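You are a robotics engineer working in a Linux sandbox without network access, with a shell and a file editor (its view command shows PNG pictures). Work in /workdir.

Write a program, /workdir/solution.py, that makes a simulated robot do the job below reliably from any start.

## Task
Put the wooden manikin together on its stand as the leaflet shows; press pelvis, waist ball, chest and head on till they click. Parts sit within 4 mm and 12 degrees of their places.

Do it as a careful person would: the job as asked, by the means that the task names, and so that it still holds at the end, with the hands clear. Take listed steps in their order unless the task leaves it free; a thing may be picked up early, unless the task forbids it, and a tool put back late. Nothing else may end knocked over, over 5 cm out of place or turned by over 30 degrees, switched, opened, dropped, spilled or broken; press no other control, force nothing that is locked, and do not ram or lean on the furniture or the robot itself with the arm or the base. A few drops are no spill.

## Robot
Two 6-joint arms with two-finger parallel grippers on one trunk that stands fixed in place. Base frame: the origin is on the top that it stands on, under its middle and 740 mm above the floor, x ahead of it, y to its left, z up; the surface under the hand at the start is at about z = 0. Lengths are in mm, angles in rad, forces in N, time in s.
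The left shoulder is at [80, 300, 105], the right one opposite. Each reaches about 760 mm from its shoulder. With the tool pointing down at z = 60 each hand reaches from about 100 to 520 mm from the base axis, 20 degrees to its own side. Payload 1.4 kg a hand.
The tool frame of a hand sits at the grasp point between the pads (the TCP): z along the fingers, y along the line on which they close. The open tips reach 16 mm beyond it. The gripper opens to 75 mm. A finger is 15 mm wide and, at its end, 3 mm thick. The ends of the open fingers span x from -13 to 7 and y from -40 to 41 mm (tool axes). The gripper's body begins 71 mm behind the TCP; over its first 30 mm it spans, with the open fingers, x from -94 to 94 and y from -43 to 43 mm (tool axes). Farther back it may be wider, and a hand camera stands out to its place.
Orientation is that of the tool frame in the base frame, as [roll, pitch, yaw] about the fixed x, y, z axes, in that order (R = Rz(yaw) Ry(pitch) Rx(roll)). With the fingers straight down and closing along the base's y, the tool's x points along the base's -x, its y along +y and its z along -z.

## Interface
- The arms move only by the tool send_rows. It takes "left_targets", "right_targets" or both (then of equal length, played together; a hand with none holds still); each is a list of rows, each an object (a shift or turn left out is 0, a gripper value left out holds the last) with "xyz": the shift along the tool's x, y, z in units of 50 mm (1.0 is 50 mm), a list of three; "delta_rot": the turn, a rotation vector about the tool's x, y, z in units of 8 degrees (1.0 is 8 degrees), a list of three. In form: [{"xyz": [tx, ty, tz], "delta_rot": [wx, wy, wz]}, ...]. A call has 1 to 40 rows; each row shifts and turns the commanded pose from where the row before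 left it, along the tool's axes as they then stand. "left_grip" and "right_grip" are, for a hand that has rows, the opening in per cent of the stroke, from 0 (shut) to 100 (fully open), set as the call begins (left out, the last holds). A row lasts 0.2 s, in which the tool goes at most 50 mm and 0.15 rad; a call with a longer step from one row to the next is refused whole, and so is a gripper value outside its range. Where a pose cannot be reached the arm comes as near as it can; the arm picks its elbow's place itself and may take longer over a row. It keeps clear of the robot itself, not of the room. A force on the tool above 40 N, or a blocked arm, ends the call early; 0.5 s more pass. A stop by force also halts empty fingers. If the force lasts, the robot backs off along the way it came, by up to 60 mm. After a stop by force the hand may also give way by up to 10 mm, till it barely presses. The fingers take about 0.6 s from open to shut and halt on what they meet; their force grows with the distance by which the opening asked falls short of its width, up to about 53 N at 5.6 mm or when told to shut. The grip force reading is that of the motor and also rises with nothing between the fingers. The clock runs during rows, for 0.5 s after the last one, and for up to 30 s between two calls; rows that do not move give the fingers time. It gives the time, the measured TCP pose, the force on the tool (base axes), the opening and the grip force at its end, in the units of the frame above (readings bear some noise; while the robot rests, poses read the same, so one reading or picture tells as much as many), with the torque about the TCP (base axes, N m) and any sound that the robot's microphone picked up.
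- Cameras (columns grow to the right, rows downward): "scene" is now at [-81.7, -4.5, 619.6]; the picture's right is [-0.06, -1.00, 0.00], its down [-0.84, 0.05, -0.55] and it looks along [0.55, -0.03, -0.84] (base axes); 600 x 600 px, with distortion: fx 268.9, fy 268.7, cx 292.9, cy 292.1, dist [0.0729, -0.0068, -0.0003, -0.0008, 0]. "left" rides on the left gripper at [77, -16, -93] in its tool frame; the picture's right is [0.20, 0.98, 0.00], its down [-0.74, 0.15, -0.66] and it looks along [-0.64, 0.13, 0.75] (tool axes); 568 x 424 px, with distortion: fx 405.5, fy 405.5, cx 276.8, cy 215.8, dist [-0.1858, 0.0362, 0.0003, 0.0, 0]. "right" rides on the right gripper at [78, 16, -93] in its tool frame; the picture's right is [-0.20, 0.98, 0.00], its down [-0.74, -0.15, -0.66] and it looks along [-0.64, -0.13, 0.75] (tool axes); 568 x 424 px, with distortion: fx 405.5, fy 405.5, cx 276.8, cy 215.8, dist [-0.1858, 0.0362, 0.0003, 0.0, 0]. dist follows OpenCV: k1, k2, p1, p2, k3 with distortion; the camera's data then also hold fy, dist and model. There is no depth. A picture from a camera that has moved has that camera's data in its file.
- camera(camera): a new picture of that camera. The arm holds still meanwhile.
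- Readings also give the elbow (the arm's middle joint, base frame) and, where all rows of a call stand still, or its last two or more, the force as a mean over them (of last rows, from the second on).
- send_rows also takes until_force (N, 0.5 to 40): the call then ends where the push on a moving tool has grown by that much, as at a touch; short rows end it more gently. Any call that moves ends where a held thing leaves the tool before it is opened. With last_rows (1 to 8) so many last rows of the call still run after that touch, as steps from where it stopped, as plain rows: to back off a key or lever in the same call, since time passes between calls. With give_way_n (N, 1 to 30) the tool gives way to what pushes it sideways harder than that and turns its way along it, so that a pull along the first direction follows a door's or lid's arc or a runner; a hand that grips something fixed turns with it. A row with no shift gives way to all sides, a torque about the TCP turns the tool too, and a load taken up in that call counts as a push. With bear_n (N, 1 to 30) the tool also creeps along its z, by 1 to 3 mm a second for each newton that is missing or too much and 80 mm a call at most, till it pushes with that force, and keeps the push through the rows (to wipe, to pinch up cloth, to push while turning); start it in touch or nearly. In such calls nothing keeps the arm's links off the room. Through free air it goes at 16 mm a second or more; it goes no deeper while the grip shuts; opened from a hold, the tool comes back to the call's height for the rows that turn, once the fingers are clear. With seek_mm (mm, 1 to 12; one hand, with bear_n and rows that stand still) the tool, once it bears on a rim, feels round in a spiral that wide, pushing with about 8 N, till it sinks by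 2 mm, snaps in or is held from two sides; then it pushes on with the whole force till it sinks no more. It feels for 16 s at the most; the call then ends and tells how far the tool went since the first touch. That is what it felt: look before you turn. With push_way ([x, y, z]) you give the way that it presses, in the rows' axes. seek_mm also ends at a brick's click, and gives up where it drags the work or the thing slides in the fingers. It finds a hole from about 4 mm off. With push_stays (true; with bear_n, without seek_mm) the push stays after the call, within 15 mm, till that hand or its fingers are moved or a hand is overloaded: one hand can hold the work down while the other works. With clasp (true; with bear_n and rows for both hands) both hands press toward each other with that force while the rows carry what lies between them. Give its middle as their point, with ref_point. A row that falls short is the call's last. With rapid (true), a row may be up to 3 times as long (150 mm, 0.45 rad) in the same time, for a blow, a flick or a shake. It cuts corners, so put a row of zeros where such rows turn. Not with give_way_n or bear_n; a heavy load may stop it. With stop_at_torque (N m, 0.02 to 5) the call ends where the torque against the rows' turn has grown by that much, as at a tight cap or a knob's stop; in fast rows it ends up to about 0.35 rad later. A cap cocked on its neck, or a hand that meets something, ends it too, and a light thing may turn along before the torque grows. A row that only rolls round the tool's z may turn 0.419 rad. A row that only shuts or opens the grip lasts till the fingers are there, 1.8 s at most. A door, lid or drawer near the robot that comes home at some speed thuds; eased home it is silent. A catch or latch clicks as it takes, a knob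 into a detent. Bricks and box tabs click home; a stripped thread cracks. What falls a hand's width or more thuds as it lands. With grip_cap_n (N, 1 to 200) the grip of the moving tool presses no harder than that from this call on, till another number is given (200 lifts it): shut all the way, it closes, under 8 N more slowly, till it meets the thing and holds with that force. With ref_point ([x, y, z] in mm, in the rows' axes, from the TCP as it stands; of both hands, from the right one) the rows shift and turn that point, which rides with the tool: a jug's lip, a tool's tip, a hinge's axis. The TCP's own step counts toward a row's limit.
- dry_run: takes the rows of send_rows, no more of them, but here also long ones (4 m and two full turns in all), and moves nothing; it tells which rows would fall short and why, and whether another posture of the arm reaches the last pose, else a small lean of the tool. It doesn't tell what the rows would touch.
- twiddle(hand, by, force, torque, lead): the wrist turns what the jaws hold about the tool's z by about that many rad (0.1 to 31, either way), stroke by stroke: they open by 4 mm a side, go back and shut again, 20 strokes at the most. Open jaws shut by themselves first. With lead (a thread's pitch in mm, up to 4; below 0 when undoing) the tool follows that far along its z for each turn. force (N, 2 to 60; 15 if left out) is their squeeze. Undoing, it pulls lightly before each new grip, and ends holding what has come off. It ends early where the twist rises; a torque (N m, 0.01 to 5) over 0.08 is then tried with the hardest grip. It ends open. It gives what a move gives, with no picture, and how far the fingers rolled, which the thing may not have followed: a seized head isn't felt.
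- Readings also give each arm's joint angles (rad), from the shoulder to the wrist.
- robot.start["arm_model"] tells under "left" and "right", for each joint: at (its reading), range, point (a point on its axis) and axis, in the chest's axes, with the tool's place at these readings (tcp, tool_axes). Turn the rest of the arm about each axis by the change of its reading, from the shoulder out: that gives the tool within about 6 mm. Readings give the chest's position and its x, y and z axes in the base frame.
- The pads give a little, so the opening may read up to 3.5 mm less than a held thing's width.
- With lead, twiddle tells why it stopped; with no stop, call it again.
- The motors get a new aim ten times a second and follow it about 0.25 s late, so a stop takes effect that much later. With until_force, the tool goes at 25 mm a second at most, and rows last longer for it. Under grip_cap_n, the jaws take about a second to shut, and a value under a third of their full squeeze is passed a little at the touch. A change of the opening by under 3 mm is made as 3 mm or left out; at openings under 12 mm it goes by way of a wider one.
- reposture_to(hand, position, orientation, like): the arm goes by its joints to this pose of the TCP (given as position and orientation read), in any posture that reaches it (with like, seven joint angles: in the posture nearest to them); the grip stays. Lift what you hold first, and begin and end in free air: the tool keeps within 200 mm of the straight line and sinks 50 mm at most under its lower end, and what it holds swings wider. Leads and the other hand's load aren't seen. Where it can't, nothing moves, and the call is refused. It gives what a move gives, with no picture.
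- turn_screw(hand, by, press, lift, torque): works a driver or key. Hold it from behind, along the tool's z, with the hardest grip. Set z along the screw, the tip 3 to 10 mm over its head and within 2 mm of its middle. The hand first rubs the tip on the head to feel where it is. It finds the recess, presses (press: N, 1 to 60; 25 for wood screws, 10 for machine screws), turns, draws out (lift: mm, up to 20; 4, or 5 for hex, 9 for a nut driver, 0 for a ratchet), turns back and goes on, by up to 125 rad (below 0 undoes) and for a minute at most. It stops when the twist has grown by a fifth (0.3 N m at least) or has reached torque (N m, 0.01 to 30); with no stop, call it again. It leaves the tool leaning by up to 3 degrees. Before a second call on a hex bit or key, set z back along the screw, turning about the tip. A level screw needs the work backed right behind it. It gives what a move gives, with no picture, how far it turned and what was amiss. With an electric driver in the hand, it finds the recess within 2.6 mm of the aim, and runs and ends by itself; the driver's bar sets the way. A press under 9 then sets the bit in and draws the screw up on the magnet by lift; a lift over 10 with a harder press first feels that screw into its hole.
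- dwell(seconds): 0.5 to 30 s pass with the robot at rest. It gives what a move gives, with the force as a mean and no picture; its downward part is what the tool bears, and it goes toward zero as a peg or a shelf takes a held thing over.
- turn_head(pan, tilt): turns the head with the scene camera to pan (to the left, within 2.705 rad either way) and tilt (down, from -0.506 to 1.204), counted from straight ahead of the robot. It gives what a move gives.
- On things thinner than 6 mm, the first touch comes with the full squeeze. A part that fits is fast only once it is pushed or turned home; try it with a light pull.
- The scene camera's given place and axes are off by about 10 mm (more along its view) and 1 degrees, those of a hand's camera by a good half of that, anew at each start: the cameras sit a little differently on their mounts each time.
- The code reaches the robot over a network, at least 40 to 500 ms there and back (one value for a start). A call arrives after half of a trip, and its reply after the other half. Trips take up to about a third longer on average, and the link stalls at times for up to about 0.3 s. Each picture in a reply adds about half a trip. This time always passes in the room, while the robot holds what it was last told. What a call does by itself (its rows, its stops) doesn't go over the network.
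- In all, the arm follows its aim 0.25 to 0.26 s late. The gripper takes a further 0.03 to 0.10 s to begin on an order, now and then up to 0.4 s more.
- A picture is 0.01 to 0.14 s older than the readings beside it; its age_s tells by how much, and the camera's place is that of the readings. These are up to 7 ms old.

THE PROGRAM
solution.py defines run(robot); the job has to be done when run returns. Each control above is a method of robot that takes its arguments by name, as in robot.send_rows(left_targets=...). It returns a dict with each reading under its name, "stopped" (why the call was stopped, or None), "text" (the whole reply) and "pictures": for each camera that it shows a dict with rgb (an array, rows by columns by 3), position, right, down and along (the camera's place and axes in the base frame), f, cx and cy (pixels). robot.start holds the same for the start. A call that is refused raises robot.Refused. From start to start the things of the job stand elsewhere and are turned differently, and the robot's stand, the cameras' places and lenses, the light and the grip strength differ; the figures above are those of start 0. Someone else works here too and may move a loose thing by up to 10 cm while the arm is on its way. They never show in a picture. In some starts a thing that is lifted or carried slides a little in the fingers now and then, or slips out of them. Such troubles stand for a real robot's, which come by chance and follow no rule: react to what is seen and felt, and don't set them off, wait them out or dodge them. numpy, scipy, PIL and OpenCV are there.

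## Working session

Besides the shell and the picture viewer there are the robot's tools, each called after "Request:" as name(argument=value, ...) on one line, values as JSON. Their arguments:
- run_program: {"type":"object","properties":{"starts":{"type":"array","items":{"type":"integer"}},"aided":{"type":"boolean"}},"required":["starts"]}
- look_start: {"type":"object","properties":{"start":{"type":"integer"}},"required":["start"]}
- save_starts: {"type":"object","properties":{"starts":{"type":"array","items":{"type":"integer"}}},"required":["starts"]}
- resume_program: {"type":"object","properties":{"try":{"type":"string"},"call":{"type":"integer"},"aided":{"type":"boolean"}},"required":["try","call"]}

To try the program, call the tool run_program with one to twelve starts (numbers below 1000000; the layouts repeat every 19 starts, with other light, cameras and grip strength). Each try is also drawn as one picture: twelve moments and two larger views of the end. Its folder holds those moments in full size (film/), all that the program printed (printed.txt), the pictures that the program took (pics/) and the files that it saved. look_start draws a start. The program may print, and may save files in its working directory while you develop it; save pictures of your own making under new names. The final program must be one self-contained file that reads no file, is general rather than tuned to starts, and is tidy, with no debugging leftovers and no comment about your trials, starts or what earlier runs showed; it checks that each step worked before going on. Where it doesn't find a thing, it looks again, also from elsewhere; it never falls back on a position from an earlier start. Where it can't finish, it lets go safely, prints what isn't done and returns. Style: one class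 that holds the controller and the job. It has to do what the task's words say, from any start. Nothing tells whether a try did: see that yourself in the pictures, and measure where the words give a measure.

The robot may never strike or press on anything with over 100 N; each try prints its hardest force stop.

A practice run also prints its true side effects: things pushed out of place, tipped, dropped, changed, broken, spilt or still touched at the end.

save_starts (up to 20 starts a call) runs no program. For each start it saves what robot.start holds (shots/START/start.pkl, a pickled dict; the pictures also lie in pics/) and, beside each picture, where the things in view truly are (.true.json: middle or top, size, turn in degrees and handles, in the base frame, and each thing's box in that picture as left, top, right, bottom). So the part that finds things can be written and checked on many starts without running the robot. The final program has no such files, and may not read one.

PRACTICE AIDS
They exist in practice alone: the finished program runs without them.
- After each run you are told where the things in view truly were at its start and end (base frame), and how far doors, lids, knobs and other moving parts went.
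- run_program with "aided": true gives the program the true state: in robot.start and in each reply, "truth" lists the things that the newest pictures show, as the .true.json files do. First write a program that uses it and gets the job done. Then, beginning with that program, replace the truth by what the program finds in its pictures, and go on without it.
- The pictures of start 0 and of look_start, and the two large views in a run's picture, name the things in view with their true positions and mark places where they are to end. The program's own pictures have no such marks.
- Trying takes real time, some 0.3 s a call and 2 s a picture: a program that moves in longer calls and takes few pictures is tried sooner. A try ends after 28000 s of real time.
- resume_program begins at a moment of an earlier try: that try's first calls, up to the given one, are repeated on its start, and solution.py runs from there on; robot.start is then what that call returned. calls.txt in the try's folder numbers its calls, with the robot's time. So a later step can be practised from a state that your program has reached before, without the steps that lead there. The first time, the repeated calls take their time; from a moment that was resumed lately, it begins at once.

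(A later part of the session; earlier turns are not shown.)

```bash
cd /workdir/dev; cat src/60_seeing.py
```

```text
    # ------------------------------------------------------------ seeing

    def shoot(self, hand, spread=FIXED_VIEW):
        """A new view from a hand's camera."""
        for holder, arm in self.arms.items():
            if arm.held:
                arm.held.pose = self.tool(holder) @ arm.grasp
        view = self.make_view(hand, self.robot.camera(camera=hand)["pictures"][hand], spread)
        if self.arms[hand].mount is not None:
            view.pose = view.prior = self.expected_camera(view)[0]
            self.develop(view)
        return view

    def make_view(self, hand, picture, spread):
        rgb, filled = straighten(picture)
        axes = Rotation.from_matrix(np.array([picture[way] for way in ("right", "down", "along")]).T).as_matrix()
        given, other = make_pose(axes, picture["position"]), OTHER[hand]
        return Record(hand=hand, rgb=rgb, filled=filled, given=given, pose=given, prior=given, spread=spread,
                      play=self.arms[hand].play, read_tool=self.read_pose(hand), gap=self.gap(hand),
                      other_hand=hand_screens(other, self.tool(other), self.gap(other), PALM))

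    def develop(self, view):
        """Adds the maps that outlines are looked for in, and marks what the hand itself leaves open."""
        rgb = view.rgb.astype(np.float32) / self.arms[view.hand].white
        view.tones = np.dstack([cv2.GaussianBlur(rgb, (0, 0), 0.7) @ TONE_MIX.T, woodiness(rgb)])
        view.usable = cv2.erode(view.filled.astype(np.float32), np.ones((7, 7)))
        own_hand = hand_screens(view.hand, inverse(self.mount(view.hand)), view.gap)
        view.open = view.usable * (1 - covered_by(np.eye(4), [row[:2] for row in own_hand], 4))

    def mount(self, hand):
        """Where the camera truly is in the tool's frame."""
        arm = self.arms[hand]
        return arm.mount @ make_pose(turn(arm.errors[3:6]), arm.errors[:3])

    def expected_camera(self, view):
        arm = self.arms[view.hand]
        joints = solve_joints(view.hand, view.given @ inverse(arm.mount))
        return true_camera(view.hand, joints, view.play, arm.errors, arm.mount)

    def screens(self, view):
        """All that may hide something in a view."""
        rows = hand_screens(view.hand, view.pose @ inverse(self.mount(view.hand)), view.gap) + view.other_hand
        return gather_screens(rows + [(piece, thing.pose, 0.7, thing) for thing in self.things
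                                      if thing.pose is not None for piece in thing.kind.pieces])

    def camera_equations(self, views, tracks, tolerance):
        """What the joint readings say about the views' poses. With tracks, the arms' errors are found anew."""
        if tracks is None:
            weight = np.concatenate([view.spread for view in views]) ** -2.0
            return np.diag(weight), -weight * np.concatenate([deviation(view.pose, view.prior) for view in views])
        expected = [self.expected_camera(view) for view in views]
        change = np.concatenate([np.kron([view.hand == hand for hand in HANDS], by_errors)
                                 for view, (_, by_errors) in zip(views, expected)])
        off = np.concatenate([deviation(view.pose, pose) for view, (pose, _) in zip(views, expected)])
        off += change @ np.concatenate([self.arms[hand].errors for hand in HANDS])
        gain = np.tile(ERROR_SPREAD, 2)[:, None] ** 2 * change.T
        weight = np.linalg.inv(np.diag(np.tile(SURVEY_VIEW, len(views)) ** 2) + change @ gain)
        for hand, errors in zip(HANDS, (gain @ weight @ off).reshape(2, -1)):
            self.arms[hand].errors = errors
        firmness, pull, miss = track_equations(np.array([view.pose for view in views]), tracks, tolerance)
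        self.last_cal = miss, off @ weight @ off / len(off)  #D
        return firmness + weight, -pull - weight @ off

    def fit(self, views, things, reaches, tracks=None):
        """Moves things and views from where they are expected till the outlines lie on the pictures' edges.

        There is a round for each reach (in pixels). Afterwards a thing's support tells what share of its
        outline was found.
        """
        for moving in [*things, *views]:
            moving.pose = moving.prior
        first = 6 * len(things)
        size = first + 6 * len(views)
        screens, edges = [self.screens(view) for view in views if things], {}
        for number, reach in enumerate(reaches):
            terms = []
            for (i, view), (j, thing) in product(enumerate(views), enumerate(things)):
                if number == 0 or reach != reaches[number - 1] and (i, j) in edges:
                    edges[i, j] = visible_edges(view, thing, screens[i], max(EDGE_SPACING, reach))
                    if len(edges[i, j].points) < 4:
                        del edges[i, j]
                if (i, j) in edges:
                    terms.append((np.r_[6 * j:6 * j + 6, first + 6 * i:first + 6 * i + 6],
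                                  measure_edges(view, thing, edges[i, j], reach), edges[i, j]))
            known, drawn = np.zeros((size, size)), np.zeros(size)
            known[first:, first:], drawn[first:] = self.camera_equations(views, tracks, 0.6 * reach)
            for j, thing in enumerate(things):
                known[6 * j:6 * j + 6, 6 * j:6 * j + 6] = thing.firmness
                drawn[6 * j:6 * j + 6] = -thing.firmness @ deviation(thing.pose, thing.prior)
            step = np.zeros(size)
            for _ in range(3):
                firmness, pull = known.copy(), drawn.copy()
                for place, change, edge in terms:
                    left = (edge.miss - change @ step[place]) / (0.7 * reach)
                    weight = edge.sure / (1 + left ** 2) ** 2 / max(0.8, 0.6 * reach) ** 2
                    firmness[np.ix_(place, place)] += change.T * weight @ change
                    pull[place] += change.T @ (weight * edge.miss)
                step = np.linalg.solve(firmness, pull)
            for moving, part in zip([*things, *views], step.reshape(-1, 6)):
                moving.pose = nudge(moving.pose, part)
        for j, thing in enumerate(things):
            mine = [edge for (_, k), edge in edges.items() if k == j]
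            thing.seen = sum(len(edge.miss) for edge in mine)
            found = sum((edge.sure * np.exp(-0.5 * (edge.miss / 1.2) ** 2)).sum() for edge in mine)
            thing.support = found / (thing.seen + 10)
        for view in views if tracks else ():
            view.prior = view.pose

    def refit(self, views, things, guesses, enough=CERTAIN):
        """Fits things with the first of them starting from each of some poses in turn, and keeps the best outcome."""
        outcomes = []
        for guess in guesses:
            things[0].prior = guess
            self.fit(views, things, [10, 6, 4, 2.5, 1.5, 1.5])
            favour = 0 if outcomes else 0.02 + 3 / (things[0].seen + 10)
            outcomes.append((things[0].support + favour, [vars(each).copy() for each in things + views]))
            if things[0].support > enough:
                break
        if len(outcomes)>1: log('    guesses',np.array([o[0] for o in outcomes]))  #D
        for each, state in zip(things + views, max(outcomes, key=lambda outcome: outcome[0])[1]):
            vars(each).update(state)

    def recheck(self, views, thing):
        """Fits a thing anew. A loose one counts as missing if the views show that it is gone."""
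        loose = not self.holder(thing)
        stands = loose and thing.pose[2, 2] > 0.997 and thing.kind is not ARM
        pose = upright(thing.pose, thing.pose[2, 3]) if stands else thing.pose
        free = loose and self.on_table(thing)
        if free:
            expect(thing, (1.8, 1.0, 0.015 if stands else 0.05, 0.1), pose)
        else:
            expect(thing, (0.6, 0.8, 0.012, 0.02) if loose else (1.8, 1.8, 0.05, 0.1), pose)
        self.refit(views, [thing], [pose, *shift(about(2, np.arange(6 * free) * np.pi / 3)[..., 0] * 7) @ pose], FOUND + 0.05)
        log('recheck',thing.kind.name,deviation(thing.pose,pose)*[1,1,1,57,57,57],thing.support,thing.seen); self.snap('re',views[:2],[thing])  #D
        if thing.seen < 25 or thing.support < STILL_THERE:
            thing.pose = pose
        if loose and thing.seen >= 25 and thing.support < (GONE if thing.faint else STILL_THERE):
            self.lose(thing)

    def emptied_seats(self, views):
        """The filled seats on which some views that are fitted to the figure show no part, less those that a click locks."""
        figure, filled = self.figure, [seat for seat in self.seats if seat.pose is not None]
        parts = [expect(make_thing(seat.kind, figure.pose @ seat.pose), (3, 1, 0.05, 0.05)) for seat in filled]
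        things, self.things = self.things, [thing for thing in self.things if thing is not figure] + parts
        self.fit([Record(**{**vars(view), "prior": view.pose}) for view in views], parts, [10, 6, 4, 2.5, 1.5])
        self.things = things
        log('  seats',[(s.name,p.seen,round(float(p.support),2)) for s,p in zip(filled,parts) if p.seen>20 and p.support<0.3]); self.last_seats=[(s.name,p.seen,p.support) for s,p in zip(filled,parts)]  #D
        return [seat for number, (seat, part) in enumerate(zip(filled, parts)) if part.seen > 50 and part.support < GONE
                and (seat.kind is ARM or not any(later.fast and later.kind.tight for later in filled[number:]))]

    def check_figure(self, views):
        """Counts the parts that have come off the figure as missing again."""
        for seat in self.emptied_seats(views)[::-1]:
            seat.fast = False
            if not any(above.under is seat and above.pose is not None for above in self.seats):
                self.things.append(make_thing(seat.kind, self.figure.pose @ seat.pose))
                self.lose(self.things[-1])
                seat.pose = None
                self.figure.kind = figure_kind(self.seats)

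    def lose(self, thing, fallen=False):
        """Counts a thing as missing. It is to be looked for where it last rested, and on the table under it."""
        thing.haunt = thing.haunt if fallen else thing.pose
        rest, below = carry(thing.haunt, thing.kind.middle), middle_of(thing) * (1, 1, 0)
        if thing is self.figure or np.linalg.norm(rest - below) < 60:
            self.clues[:0] = [below]
        else:
            self.clues[:0] = [below, rest] if fallen else [rest, below]
        thing.pose, self.searched = None, []

    # ------------------------------------------------------------ finding the kit

    def survey(self):
        """Views of the table and the leaflet from high above, with each hand in turn."""
        views = []
        for hand in HANDS:
            for joints in SURVEY[hand]:
                with suppress(Setback):
                    self.travel(hand, joints, rest=3)
                    views.append(self.shoot(hand))
            self.travel(hand, PARK)
        return views

    def calibrate(self, views):
        """Finds the errors of both arms and cameras from the spots that the views share. Gives those spots."""
        for hand, arm in self.arms.items():
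            mine = [view for view in views if view.hand == hand]
            mounts = np.array([inverse(view.read_tool) @ view.given for view in mine])
            arm.mount = make_pose(Rotation.from_matrix(mounts[:, :3, :3]).mean().as_matrix(), mounts[:, :3, 3].mean(0))
            arm.white = white_of(mine)
        tracks = feature_tracks(views)
        self.fit(views, [], [100] * 3 + [30] * 2 + [12] * 2 + [5] * 2 + [2.5] * 2 + [1.5] * 3, tracks)
        for view in views:
            self.develop(view)
        log('calib',len(tracks.view),self.last_cal)  #D
        return tracks

    def find_kit(self, views, tracks):
        """Finds the posts with the hanging arms and the stand, and levels the calibration by them."""
        xs, ys, masks = np.arange(150, 600, 4.0), np.arange(-520, 440, 4.0), [view.open for view in views]
        columns = wood_volume(views, masks, make_grid(xs, ys, np.arange(30, 135, 10.0))).mean(2)
        best = 0.0
        for yaw in np.arange(-0.3, 0.31, 0.02):
            offsets = np.outer([229, -229, 256, -256], about(2, yaw)[:2, 1]) / 4
            both = sum(np.sqrt(ndimage.shift(columns, -offset, order=1) + 0.01) for offset in offsets)
            if both.max() > best:
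                i, j = np.unravel_index(both.argmax(), both.shape)
                best, between = both.max(), make_pose(about(2, yaw), (xs[i], ys[j], BOARD_TOP))
        posts = [make_thing(POST, between @ make_pose(about(2, half), (0, y, 0))) for y, half in ((229, 0), (-229, np.pi))]
        hanging = [make_thing(ARM, post.pose @ shift(UP * POST.height) @ ARM_DROOP) for post in posts]
        stand = make_thing(STAND, make_pose(between[:3, :3], find_disc(views, carry(between, (-90, 0, 0)))))
        self.things = [stand, *posts, *hanging]
        self.fit(views, [expect(thing, (10, 10, 0.03, 0.05)) for thing in self.things], [12, 12, 8, 8, 5, 3, 2])
        log('kit',[(t.kind.name,t.pose[:3,3],round(t.support,2)) for t in self.things])  #D
        for thing in (stand, *posts):
            expect(thing, (20, 0.1, 0.001, 0.1), upright(thing.pose, BOARD_TOP))
        for thing in hanging:
            expect(thing, (20, 20, 0.1, 0.1))
        self.fit(views, self.things, [4, 3, 3, 2, 1.5, 1.5], tracks)
        log('kit',self.last_cal,[(t.kind.name,t.pose[:3,3],round(t.support,2)) for t in self.things])  #D
        for hand in HANDS: log(self.arms[hand].errors*np.r_[1,1,1,[57.3]*9,1,1,1,57.3,57.3])  #D
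        if min(thing.support for thing in self.things) < STILL_THERE:
            raise Setback("the stand and the posts are not made out")
        self.figure = stand
        left, right = (post.pose[:2, 3] for post in posts)
        self.board = make_pose(about(2, np.arctan2(*((left - right) * (-1, 1)))), (*(left + right) / 2, 0)) @ shift((35, -5, 0))

    def furnish(self):
        """Covers trunk, leaflet, pins, walls and whatever may stand to the sides of the kit with balls."""
        y, z = np.mgrid[-LEAFLET_HALF:LEAFLET_HALF + 1:20, 0:LEAFLET_TOP:16].reshape(2, -1)
        balls = [as_balls(np.c_[LEAFLET_FOOT + LEAFLET_LEAN * z + 12, y, z], 18),
                 as_balls(np.pad(BOARD_PINS, (0, 1))[:-1] + UP * (BOARD_TOP + 3), 2)]
        for wall in (np.mgrid[-480:280:70, -720:-719, 30:600:70], np.mgrid[345:346, -650:660:70, 30:500:70]):
            balls.append(as_balls(wall.reshape(3, -1).T, 70))
        ys = np.concatenate([carry(inverse(self.board) @ thing.pose, thing.kind.rough_skin)[:, 1] for thing in self.things
                             if thing.pose is not None])
        for side, (beyond, radius) in product((1, -1), ((22, 22), (52, 22), (70, 40), (125, 40), (180, 40))):
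            edge, x = max(BOARD_HALF[1] + 50, (side * ys).max() + 3), np.arange(-280, 120, 0.8 * radius)
            balls.append(as_balls(np.c_[x, 0 * x + side * (edge + beyond), 0 * x + radius], radius))
        balls = np.concatenate(balls)
        self.furniture = np.r_[TRUNK, np.c_[carry(self.board, balls[:, :3]), balls[:, 3]]]

    def missing(self):
        return [thing for thing in self.things if thing.pose is None]

    def missing_kinds(self):
        return list({thing.kind.name: thing.kind for thing in self.missing()}.values())

    def find_loose(self, views, middle, half):
        """Looks for the missing things on a patch of the table. Gives the places of wood that was not made out."""
        grid = make_grid(*(np.arange(a, b, VOXEL) for a, b in zip((*middle - half, 1), (*middle + half, 90))))
        places, z = grid[:, :, :1], grid[0, 0, :, 2]
        x, y, _ = np.moveaxis(carry(inverse(self.board), places), -1, 0)
        alive = (z > self.floor(places) + 2) & ((np.abs(y) > LEAFLET_HALF) | (x < LEAFLET_FOOT + LEAFLET_LEAN * z - 12))
        likely = np.interp(np.abs(y[..., 0]), BOARD_HALF[1] + np.array([60, 110]), (1, 0.2))
        volume, masks = np.zeros(alive.shape, np.float32), [view.open for view in views]
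        unclear, explained = [], [thing for thing in self.things if thing.pose is not None]
        for _ in range(25):
            if explained:
                placed = [(piece, thing.pose) for thing in explained for piece in thing.kind.pieces if piece.stuff != "black"]
                masks = [mask * (1 - covered_by(view.prior, placed, 3)) for view, mask in zip(views, masks)]
                volume[alive] = wood_volume(views, masks, grid[alive])
                alive, explained = volume > 0.1, []
            mass = ndimage.gaussian_filter(np.maximum(volume - 0.4, 0).sum(2), 2) * likely
            if mass.max() < 0.3 or not self.missing():
                break
            spot = grid[np.unravel_index(mass.argmax(), mass.shape)][0]
            best = self.identify(nearest_views(views, spot + UP * 20, 7), self.guess_poses(volume, grid[0, 0, 0], spot))
            log('  blob',spot[:2],float(mass.max()),best.kind.name,float(best.support),best.seen)  #D
            if best.support > FOUND:
                explained = [next(thing for thing in self.missing() if thing.kind is best.kind)]
                explained[0].pose = best.pose
            else:
                likely *= np.linalg.norm(grid[:, :, 0] - spot, axis=-1) > (20 if best.support > DOUBTFUL else 35)
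                unclear += [spot] * int(best.support > DOUBTFUL)
        return unclear

    def views_round(self, point):
        """Up to six views of a point from different sides."""
        views, eyes = [], []
        for _ in range(10):
            with suppress(Setback):
                hand, joints, eye = self.plan_viewing(point, eyes)
                eyes.append(eye)
                self.travel(hand, joints, rest=3)
                views.append(self.shoot(hand, LOOSE_VIEW))
            if len(views) == 6:
                break
        return views

    def search(self):
        """Takes new views round the next clue and looks in them for the missing things."""
        def is_near(pose, distance):
            return pose is not None and np.linalg.norm(pose[:2, 3] - spot[:2]) < distance

        spot = self.clues.pop(0)
        self.searched.append(spot[:2])
        views = self.views_round(np.r_[spot[:2], max(spot[2], 30)])
        log('search',spot,len(views)); self.keep_survey(views,f"search{_LOG['calls']}")  #D
        if len(views) < 3:
            return
        if self.figure.pose is None:
            self.find_figure(views, spot)
        elif is_near(self.figure.pose, 160):
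            self.recheck(views, self.figure)
        if self.figure.pose is None:
            return
        self.check_figure(views)
        for thing in self.things:
            if thing.kind.rests and is_near(thing.pose, 130) and not self.holder(thing):
                self.recheck(views, thing)
        missed = [thing for thing in self.missing() if is_near(thing.haunt, 130)]
        for thing in missed:
            self.find_at_haunt(views, thing)
        unclear = self.find_loose(views, spot[:2], np.array([140, 140]))
        for thing in missed:
            thing.faint = thing.pose is not None and np.linalg.norm(deviation(thing.pose, thing.haunt)[:3]) < 3
        self.clues[:0] = [place for place in unclear if cdist([place[:2]], self.searched).min() > 50][:1]

    def find_at_haunt(self, views, thing):
        """Looks for a missing thing where it last rested. On a peg or a socket it may have been left askew."""
        expect(thing, (3, 3, 0.1, 0.1), thing.haunt)
        perched = not self.on_table(thing)
        steps = self.chance.normal((0, 0, 6, 0, 0, 0), (2.5, 2.5, 3, 0.1, 0.1, 0.1), (40 * perched, 6))
        self.refit(views, [thing], [thing.haunt, *(nudge(thing.haunt, step) for step in steps)])
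        self.refit(views, [thing], [thing.pose])
        log('  haunt',thing.kind.name,thing.support,thing.seen,deviation(thing.pose,thing.haunt)*[1,1,1,57,57,57])  #D
        if thing.support < (FOUND - 0.08 if perched else CERTAIN):
            thing.pose = None

    def find_figure(self, views, near):
        figure = expect(self.figure, (4, 0.5, 0.003, 0.15), shift(find_disc(views, near)))
        self.refit(views, [figure], figure.pose @ make_pose(about(2, np.radians([0, 15, -15, 30, -30, 50, -50, 70, -70]))))
        log('figure',figure.pose[:3,3],figure.support)  #D
        if figure.support < STILL_THERE:
            figure.pose = None

    def identify(self, views, guesses):
        """The best of some guesses, or a better thing at its place in any way that it can rest."""
        best = self.best_fit(views, guesses)
        place = np.r_[middle_of(best)[:2], self.floor(middle_of(best), 0)]
        kinds = [] if best.support < DOUBTFUL else [best.kind] if best.support > CERTAIN else self.missing_kinds()
        return self.best_fit(views, [best] + [make_thing(kind, resting(kind, rotation, place)) for kind in kinds
                                              for rest in kind.rests for rotation in headings(kind, rest, 12)])

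    def best_fit(self, views, guesses):
        """Of some things that are guessed to rest at about the same place, the one that fits best."""
        def evidence(thing):
            points = carry(thing.pose, thing.kind.rough_skin)
            sunk, afloat = -(points[:, 2] - self.floor(points, -4)).min(), (points[:, 2] - self.floor(points)).min()
            thing.support -= 0.05 * max(sunk - 2, afloat - 4, 0)
            return (thing.support - 0.45) * thing.seen if thing.support > 0.45 else thing.support - 1

        for thing in guesses:
            self.fit(views, [expect(thing, (5, 2, 0.1, 0.3))], [8, 5, 3])
        guesses = sorted(guesses, key=evidence)[-4:]
        for thing in guesses:
            self.fit(views, [expect(thing, (5, 3, 0.2, 0.3))], [5, 3, 2, 1.5])
        return max(guesses, key=evidence)

    def guess_poses(self, volume, origin, spot):
        """Things of the missing kinds in the resting poses near a spot that best fill a volume of wood."""
        places = spot + np.c_[np.mgrid[-7:8, -7:8].reshape(2, -1).T * VOXEL, np.zeros(225)]
        places[:, 2] = self.floor(places, 0)
        guesses = []
        for kind in self.missing_kinds():
            core = kind.core[::len(kind.core) // 120 + 1]
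            for rest in kind.rests:
                scored = []
                for rotation in headings(kind, rest, 24):
                    offset = -np.r_[(core @ rotation.T)[:, :2].mean(0), (kind.points @ rotation[2]).min()]
                    cells = (places[:, None] + core @ rotation.T + offset - origin) / VOXEL
                    filling = ndimage.map_coordinates(volume, cells.transpose(2, 0, 1), order=0).mean(1)
                    scored.append((filling.max(), make_pose(rotation, places[filling.argmax()] + offset)))
                scored.sort(key=lambda row: -row[0])
                turned = [row for row in scored if np.linalg.norm(deviation(row[1], scored[0][1])[3:]) > 1.25]
                guesses += [((filling - 0.3) * len(kind.core) ** 0.3, make_thing(kind, pose))
                            for filling, pose in scored[:1] + turned[:1]]
        return [thing for _, thing in sorted(guesses, key=lambda row: -row[0])[:12]]
```

```bash
cd /workdir/dev; cat off.py; cat t30.py; cat exp/h2.py; cat devhooks.py | head -90; grep -n "HEAD" src/25_kinds.py
```

```text
"""offline helpers"""
import sys,pickle,json,glob,time
sys.path.insert(0,'/workdir/dev')
import sol
from sol import *
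class Still:
    def __init__(s,n): s.start=pickle.load(open(f'/workdir/shots/{n%19}/start.pkl','rb'))
def raw_survey(n):
    return pickle.load(open(glob.glob(f'/workdir/runs/*_start{n}/survey.pkl')[0],'rb'))['views']
def truth(n):
    out={}
    for f in sorted(glob.glob(f'/workdir/shots/{n%19}/pics/*.true.json')):
        for t in json.load(open(f))['things']:
            if 'manikin' in t['name']: out[(t['name'],tuple(t['centre']))]=t
    return list(out.values())
def sheet(ims,cols,name='a',sc=1):
    ims=[cv2.resize(i,None,fx=sc,fy=sc,interpolation=cv2.INTER_AREA if sc<1 else cv2.INTER_CUBIC) if sc!=1 else i for i in ims]
    H=max(i.shape[0] for i in ims);W=max(i.shape[1] for i in ims)
    M=np.zeros(((len(ims)+cols-1)//cols*H,cols*W,3),np.uint8)
    for k,i in enumerate(ims): M[k//cols*H:k//cols*H+i.shape[0],k%cols*W:k%cols*W+i.shape[1]]=i if i.ndim==3 else i[...,None]
    cv2.imwrite(f'/workdir/tmp/{name}.png',M[...,::-1])
def load_views(n):
    b=ManikinBuilder(Still(n)); V=[]
    for r in raw_survey(n):
        p=dict(rgb=r.rgb,f=r.focal[0],fy=r.focal[1],cx=r.centre[0],cy=r.centre[1],dist=r.dist,position=r.given[:3,3],right=r.given[:3,0],down=r.given[:3,1],along=r.given[:3,2])
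        b.reading=dict(b.reading); b.reading[r.hand+'_position']=r.read_tool[:3,3]; b.reading[r.hand+'_orientation']=Rotation.from_matrix(r.read_tool[:3,:3]).as_euler('xyz'); b.arms[r.hand].play=r.play
        b.reading[r.hand+'_finger_gap']=r.gap
        V.append(b.make_view(r.hand,p)); V[-1].other_hand=[]
    return b,V
def old_views(run):
    """the 90 picture runs"""
    L=[p for p in pickle.load(open(f'/workdir/runs/{run}/log.pkl','rb')) if p['cam']!='scene']
    b=ManikinBuilder(Still(int(run.split('start')[1]))); V=[]
    for i,p in enumerate(L):
        h=p['cam']; b.reading=p['r']
        k=[0,1,3,4,5,6]
        b.arms[h].play=p['dirn'][h] if 'dirn' in p else np.tanh((np.array(p['r'][h+'_joint angles'])-L[i-1]['r'][h+'_joint angles'])[k]/0.01)
        V.append(b.make_view(h,p)); V[-1].tag=p['tag']; V[-1].other_hand=[]
    return b,V
def save_state(b,V,name,**k):
    W=[Record(**{a:x for a,x in vars(v).items() if a not in('tones','usable','open')}) for v in V]
    T=[(t.kind.name,t.pose) for t in b.things]
    pickle.dump(dict(arms=b.arms,V=W,T=T,board=getattr(b,'board',None),**k),open(f'/workdir/tmp/{name}.pkl','wb'))
def load_state(name,n=0):
    d=pickle.load(open(f'/workdir/tmp/{name}.pkl','rb')); b=ManikinBuilder(Still(n)); b.arms=d['arms']; b.board=d['board']
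    b.things=[make_thing(KIND[k],p) for k,p in d['T']]
    if b.things: b.stand=b.things[0]
    for v in d['V']: b.develop(v)
    return b,d['V'],d
def show_fit(b,V,T,size=200,cols=8,pick=slice(0,2)):
    ims=[]
    for t in T:
        c=middle_of(t); ims+=[overlay(b,v,b.things,c,t.kind.radius*1.1,size) for v in nearest_views(V,c,9)[pick]]
    sheet(ims,cols)
def compare(b,n):
    T=truth(n); A=[t['centre'] for t in T if t['name']=='manikin arm']; sx,sy=np.mean(A,0)[:2]-[90,5]
    T=[t for t in T if t['name'][8:] in KIND and t['name'][8:] not in('arm','stand')]
    F=[t for t in b.things if t.kind.name not in('arm','stand','post')]
    G=make_pose(position=np.r_[b.things[0].pose[:2,3]-[sx,sy],0]); pairs=[]
    for t in T:
        c=[f for f in F if f.kind.name==t['name'][8:] and np.linalg.norm(middle_of(f)-carry(G,t['centre']))<20]
        if c: pairs.append((t,c[0]))
        else: print('   MISSED',t['name'],t['centre'],t['tilt'])
    for f in F:
        if not any(f is p[1] for p in pairs): print('   EXTRA',f.kind.name,middle_of(f),f.support)
    S=np.array([t['centre'] for t,_ in pairs]);D=np.array([middle_of(f) for _,f in pairs]); a=S[:,:2]-S[:,:2].mean(0);d=D[:,:2]-D[:,:2].mean(0)
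    yaw=np.arctan2((a[:,0]*d[:,1]-a[:,1]*d[:,0]).sum(),(a*d).sum()); E=np.c_[d-a@about(2,yaw)[:2,:2].T,D[:,2]-S[:,2]]
    tilt=np.array([np.degrees(np.arccos(f.pose[2,2]))-t['tilt'] for t,f in pairs])
    print(n,len(pairs),'of',len(T),'max err',np.abs(E).max(0),'tilt',tilt.round(0),'support',np.array([f.support for _,f in pairs]))

def plot(series,size=(260,300),title=''):
    """series: list of (x,y,colour)"""
    im=np.full(size+(3,),255,np.uint8); X=np.concatenate([np.ravel(s[0]) for s in series]); Y=np.concatenate([np.ravel(s[1]) for s in series])
    lo=np.array([X.min(),Y.min()]); hi=np.array([X.max(),Y.max()]); sp=hi-lo+1e-9
    f=lambda x,y:(int(15+(x-lo[0])/sp[0]*(size[1]-30)),int(size[0]-20-(y-lo[1])/sp[1]*(size[0]-40)))
    cv2.line(im,f(lo[0],0),f(hi[0],0),(190,)*3); cv2.line(im,f(0,lo[1]),f(0,hi[1]),(190,)*3)
    for x,y,c in series:
        for a,b in zip(np.ravel(x),np.ravel(y)): cv2.circle(im,f(a,b),2,{'r':(255,0,0),'g':(0,160,0),'b':(0,0,255),'k':(0,0,0)}[c],-1)
    cv2.putText(im,f'{title} y {lo[1]:.1f}..{hi[1]:.1f}',(2,12),0,.42,(0,0,0)); cv2.putText(im,f'x {lo[0]:.1f}..{hi[0]:.1f}',(2,size[0]-4),0,.42,(0,0,0)); im[:,-1]=0; im[-1]=0
    return im
SURVEYS={0:'021_start0',**{n:f'027_start{n}' for n in (1,2,4,5,9,13,14,17)},**{n%19:f'028_start{n}' for n in (22,25,26,27,29,30,31,34,35,37)}}
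def dump(b,V,path):
    with open(path,'wb') as f: sol._P(f).dump((sol._state(b),[sol._bare(v) for v in V],[]))
def load(path):
    b,V,T=load_snap(path); upgrade(b,ManikinBuilder(Still(0)).arms)
    for k,v in vars(ManikinBuilder(Still(0))).items(): b.__dict__.setdefault(k,v)
    return b,V
def quiet(q=True): sol._LOG['quiet']=q
"""dry planning of a whole job"""
from off import *
quiet(); cv2.setNumThreads(1)
def seat_it(b,s,t): s.pose=seat_on_stand(s); b.things.remove(t); b.figure.kind=figure_kind(b.seats)
def step(b):
    empty=[s for s in b.seats if s.pose is None]; seats=[s for s in empty if s.kind is empty[0].kind]; got=[]
    b.pick=got.append
    try: b.take_next(seats[0].kind,[b.seat_pose(s) for s in seats])
    finally: del b.pick
    p=got[0]
    if p.purpose=="put down": g=p.thing.goal; p.thing.pose=upright(g,b.floor(g[:3,3])) if g[2,2]>0.9 else g; p.thing.stopovers+=1
    else:
        q=p if p.purpose=='fit' else p.then; G=Record(poses=q.grasp[None],widths=np.array([q.width]),fit=True)
        seat_it(b,min(seats,key=lambda s:b.grasp_costs(q.hand,s.kind,b.seat_pose(s),FITTING,balls=b.obstacles(p.thing),grasps=G).min()),p.thing)
    return p
def dry(b):
    out=[]
    while any(s.pose is None for s in b.seats):
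        try:
            p=step(b)
            out.append(f"{p.thing.kind.name[:2]}{p.hand[0].upper()}{p.cost:.0f}{'*'*(p.manner.slack>0)}{dict(f='',p='>',h='=')[p.purpose[0]]}")
            if p.thing.stopovers>4: raise Setback
        except Setback as e:
            s=next(s for s in b.seats if s.pose is None); t=next(t for t in b.things if t.kind is s.kind)
            out.append(f'!!{s.kind.name}{(middle_of(t)-b.figure.pose[:3,3])[:2].round()}'); seat_it(b,s,t)
    return out
if __name__=='__main__':
  for n in [int(a) for a in sys.argv[1].split(',')]:
    b,_=load(f'/workdir/tmp/lay_{n}.pkl'); t0=time.time(); out=dry(b)
    print(n,len(out),round(time.time()-t0),'s',' '.join(out),flush=True)
def run(robot):
    b=begin(robot)
    try:
        if b.figure is None: b.look_round()
        t=next(t for t in b.things if t.kind is HEAD); b.furnish()
        for _ in range(12):
            b.checkpoint()
            try:
                if t.stopovers: break
                if b.holder(t): b.deliver(b.holder(t),[])
                elif b.clues: b.advance([])
                else:
                    for tight in (False,True):
                        plan=b.plan_part(t,[],tight)
                        if np.isfinite(plan.cost): break
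                    else:
                        plan=b.plan_push(t) or b.plan_push(t) or b.plan_push(t); log('PLAN push',plan.hand,plan.stroke,carry(plan.tools[0],UP*16),plan.tools[0,:3,2]); b.push(plan); continue
                    log('PLAN',plan.hand,plan.purpose,plan.manner.spare,plan.cost,middle_of(t),plan.width,np.degrees(b.joints_for(plan.hand,t.pose@plan.grasp)))
                    b.pick(plan)
            except Setback as e: log('SETBACK',e); b.take_stock()
    except Exception: log(_tb.format_exc()); print(_tb.format_exc()[-400:])
import pickle as _pk, time as _time, os as _os, sys as _sys, glob as _glob, traceback as _tb
np.set_printoptions(precision=2,suppress=True,linewidth=220)
_LOG={'f':None,'t0':_time.time(),'calls':0,'quiet':False,'n':0,'live':False}
KIND={k.name:k for k in (FOOT,SHIN,THIGH,PELVIS,WAIST,CHEST,HEAD,ARM,STAND,POST)}
def log(*a):
    if _LOG['quiet']: return
    a=[round(float(x),2) if isinstance(x,(float,np.floating)) else x for x in a]
    if _LOG['f'] is None: print(*a)
    else: print(f"[{_LOG['calls']} {_time.time()-_LOG['t0']:.0f}s]",*a,file=_LOG['f'],flush=True)
def _log_move(self,hand,n,options):
    r=self.reading; d=deviation(self.read_pose(hand),self.arms[hand].aim)
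    extra=[l for l in r['text'].split('\n') if l.strip() and not l.startswith(('left_','right_','t:','chest','head pan','left joints','right joints','truth'))]
    log('  mv',hand[0],n,{k:round(v,1) if isinstance(v,float) else v for k,v in options.items()} or '','at',self.tool(hand)[:3,3].round(1),'lag',d[:3].round(1),'F',r[hand+'_force'],'gap',r[hand+'_finger_gap'],r[hand+'_grip_force'],r['stopped'] or '',extra or '')
ManikinBuilder.log_move=_log_move
def crop(view,point,half,size=240,up=None,im=None):
    uv,z=project(view.pose,np.array([point,np.array(point)+UP*10],float))
    s=half*FOCAL/z[0]/(size/2); d=unit(uv[0]-uv[1])
    A=np.array([[d[1],d[0]],[-d[0],d[1]]])*s
    M=np.c_[A,uv[0]-A@[size/2,size/2]]
    return cv2.warpAffine(view.rgb if im is None else im,M,(size,size),flags=cv2.INTER_CUBIC|cv2.WARP_INVERSE_MAP),M
def overlay(b,view,things,point,half,size=240,match=True):
    im,M=crop(view,point,half,size); Mi=cv2.invertAffineTransform(M); sc=b.screens(view)
    for t in things:
        if t.pose is None: continue
        e=visible_edges(view,t,sc,4)
        if not len(e.points): continue
        uv=project(view.pose,carry(t.pose,e.points))[0]
        for p in uv@Mi[:,:2].T+Mi[:,2]:
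            x,y=np.round(p).astype(int)
            if 0<=x<size-1 and 0<=y<size-1: im[y:y+1+(size>300),x:x+1+(size>300)]=(0,255,255)
    return im
class _P(_pk.Pickler):
    def persistent_id(s,o): return o.name if isinstance(o,Record) and hasattr(o,'grasps') and hasattr(o,'spins') and KIND.get(o.name) is o else None
class _U(_pk.Unpickler):
    def persistent_load(s,n): return KIND[n]
def _bare(v):
    d={a:x for a,x in vars(v).items() if a not in('tones','usable','open','rgb','filled','other_hand')}
    d['png']=cv2.imencode('.png',v.rgb)[1]; d['filled']=np.packbits(v.filled); d['other_hand']=[(None,p,m,o) for _,p,m,o in v.other_hand]; return Record(**d)
def _dress(b,v):
    v.rgb=cv2.imdecode(v.png,1); v.filled=np.unpackbits(v.filled).reshape(HEIGHT,WIDTH)>0
    v.other_hand=[(a[0],)+r[1:] for a,r in zip(hand_screens('left',np.eye(4),0,PALM),v.other_hand)]
    if b.arms[v.hand].mount is not None: b.develop(v)
    return v
def _state(b): return {k:v for k,v in vars(b).items() if k not in('robot','last_edges','reading')}|{'reading':{k:v for k,v in b.reading.items() if k not in('pictures','truth')}}
def _snap(self,tag,views,things,point=None,half=None):
    if not _LOG['live']: return
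    point=middle_of(things[0]) if point is None else point
    ims=[overlay(self,v,things,point,half or max(45,things[0].kind.radius*1.2),400) for v in views]
    cv2.imwrite(f"s_{_LOG['calls']:04d}_{tag}.jpg",np.hstack(ims)[...,::-1],[cv2.IMWRITE_JPEG_QUALITY,90])
    with open(f"v_{_LOG['calls']:04d}_{tag}.pkl",'wb') as f: _P(f).dump((_state(self),[_bare(v) for v in views],things))
ManikinBuilder.snap=_snap
ManikinBuilder.log_view=lambda s,v:None
def _keep_survey(self,views,tag='survey'):
    if _LOG['live']:
        with open(f'v_{tag}.pkl','wb') as f: _P(f).dump((_state(self),[_bare(v) for v in views],[]))
ManikinBuilder.keep_survey=_keep_survey
def _checkpoint(self):
    if _LOG['live']:
        log('CHECKPOINT',_LOG['calls'],self.reading['t'])
        with open(f"ck_{_LOG['calls']:04d}.pkl",'wb') as f: _P(f).dump((_state(self),[],[]))
ManikinBuilder.checkpoint=_checkpoint
def load_snap(path):
    st,V,T=_U(open(path,'rb')).load(); b=ManikinBuilder.__new__(ManikinBuilder); b.__dict__.update(st)
    return b,[_dress(b,v) for v in V],T
class Counting:
    def __init__(s,robot): s._r=robot; s.start=robot.start; s.Refused=robot.Refused; s.truth=robot.start.get('truth')
    def __getattr__(s,n):
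        f=getattr(s._r,n)
        def g(*a,**k):
            r=f(*a,**k); _LOG['calls']+=1
            if 'truth' in r and r.get('pictures'): s.truth=r['truth']
            return r
        return g
def begin(robot):
    _LOG['f']=open('log.txt','w'); _LOG['t0']=_time.time(); _LOG['live']=True; cv2.setNumThreads(1)
    b=ManikinBuilder(Counting(robot))
    if robot.start['t']>1:
        path=open('/workdir/dev/resume.txt').read().strip(); c=load_snap(path)[0]
        _LOG['calls']=int(_os.path.basename(path).split('_')[1][:4])
        log('resumed',path,c.reading['t'],robot.start['t'],[(c.reading[h+'_position'],robot.start[h+'_position']) for h in HANDS])
        del c.reading; fresh=b.arms; b.__dict__.update(c.__dict__); upgrade(b,fresh)
    return b
def upgrade(b,fresh):
    for h in HANDS: b.arms[h].__dict__.update(vars(fresh[h])|vars(b.arms[h]))
    for t in b.things: t.__dict__.update(vars(make_thing(t.kind))|vars(t))
    for a in b.arms.values():
        if a.held and a.pinched is None: a.pinched=carry(inverse(a.grasp),PINCH)
    old=b.seats; b.seats=make_seats()
    for s,o in zip(b.seats,old): s.pose=o.pose; s.fast=o.pose is not None
    if b.figure: b.figure.kind=figure_kind(b.seats)
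138:HEAD = make_kind(
155:LOOSE_KINDS = (FOOT, FOOT, SHIN, SHIN, THIGH, THIGH, PELVIS, WAIST, CHEST, HEAD)
228:    return [*feet, *shins, *thighs, pelvis, waist, chest, *arms, seat("head", HEAD, chest)]
```

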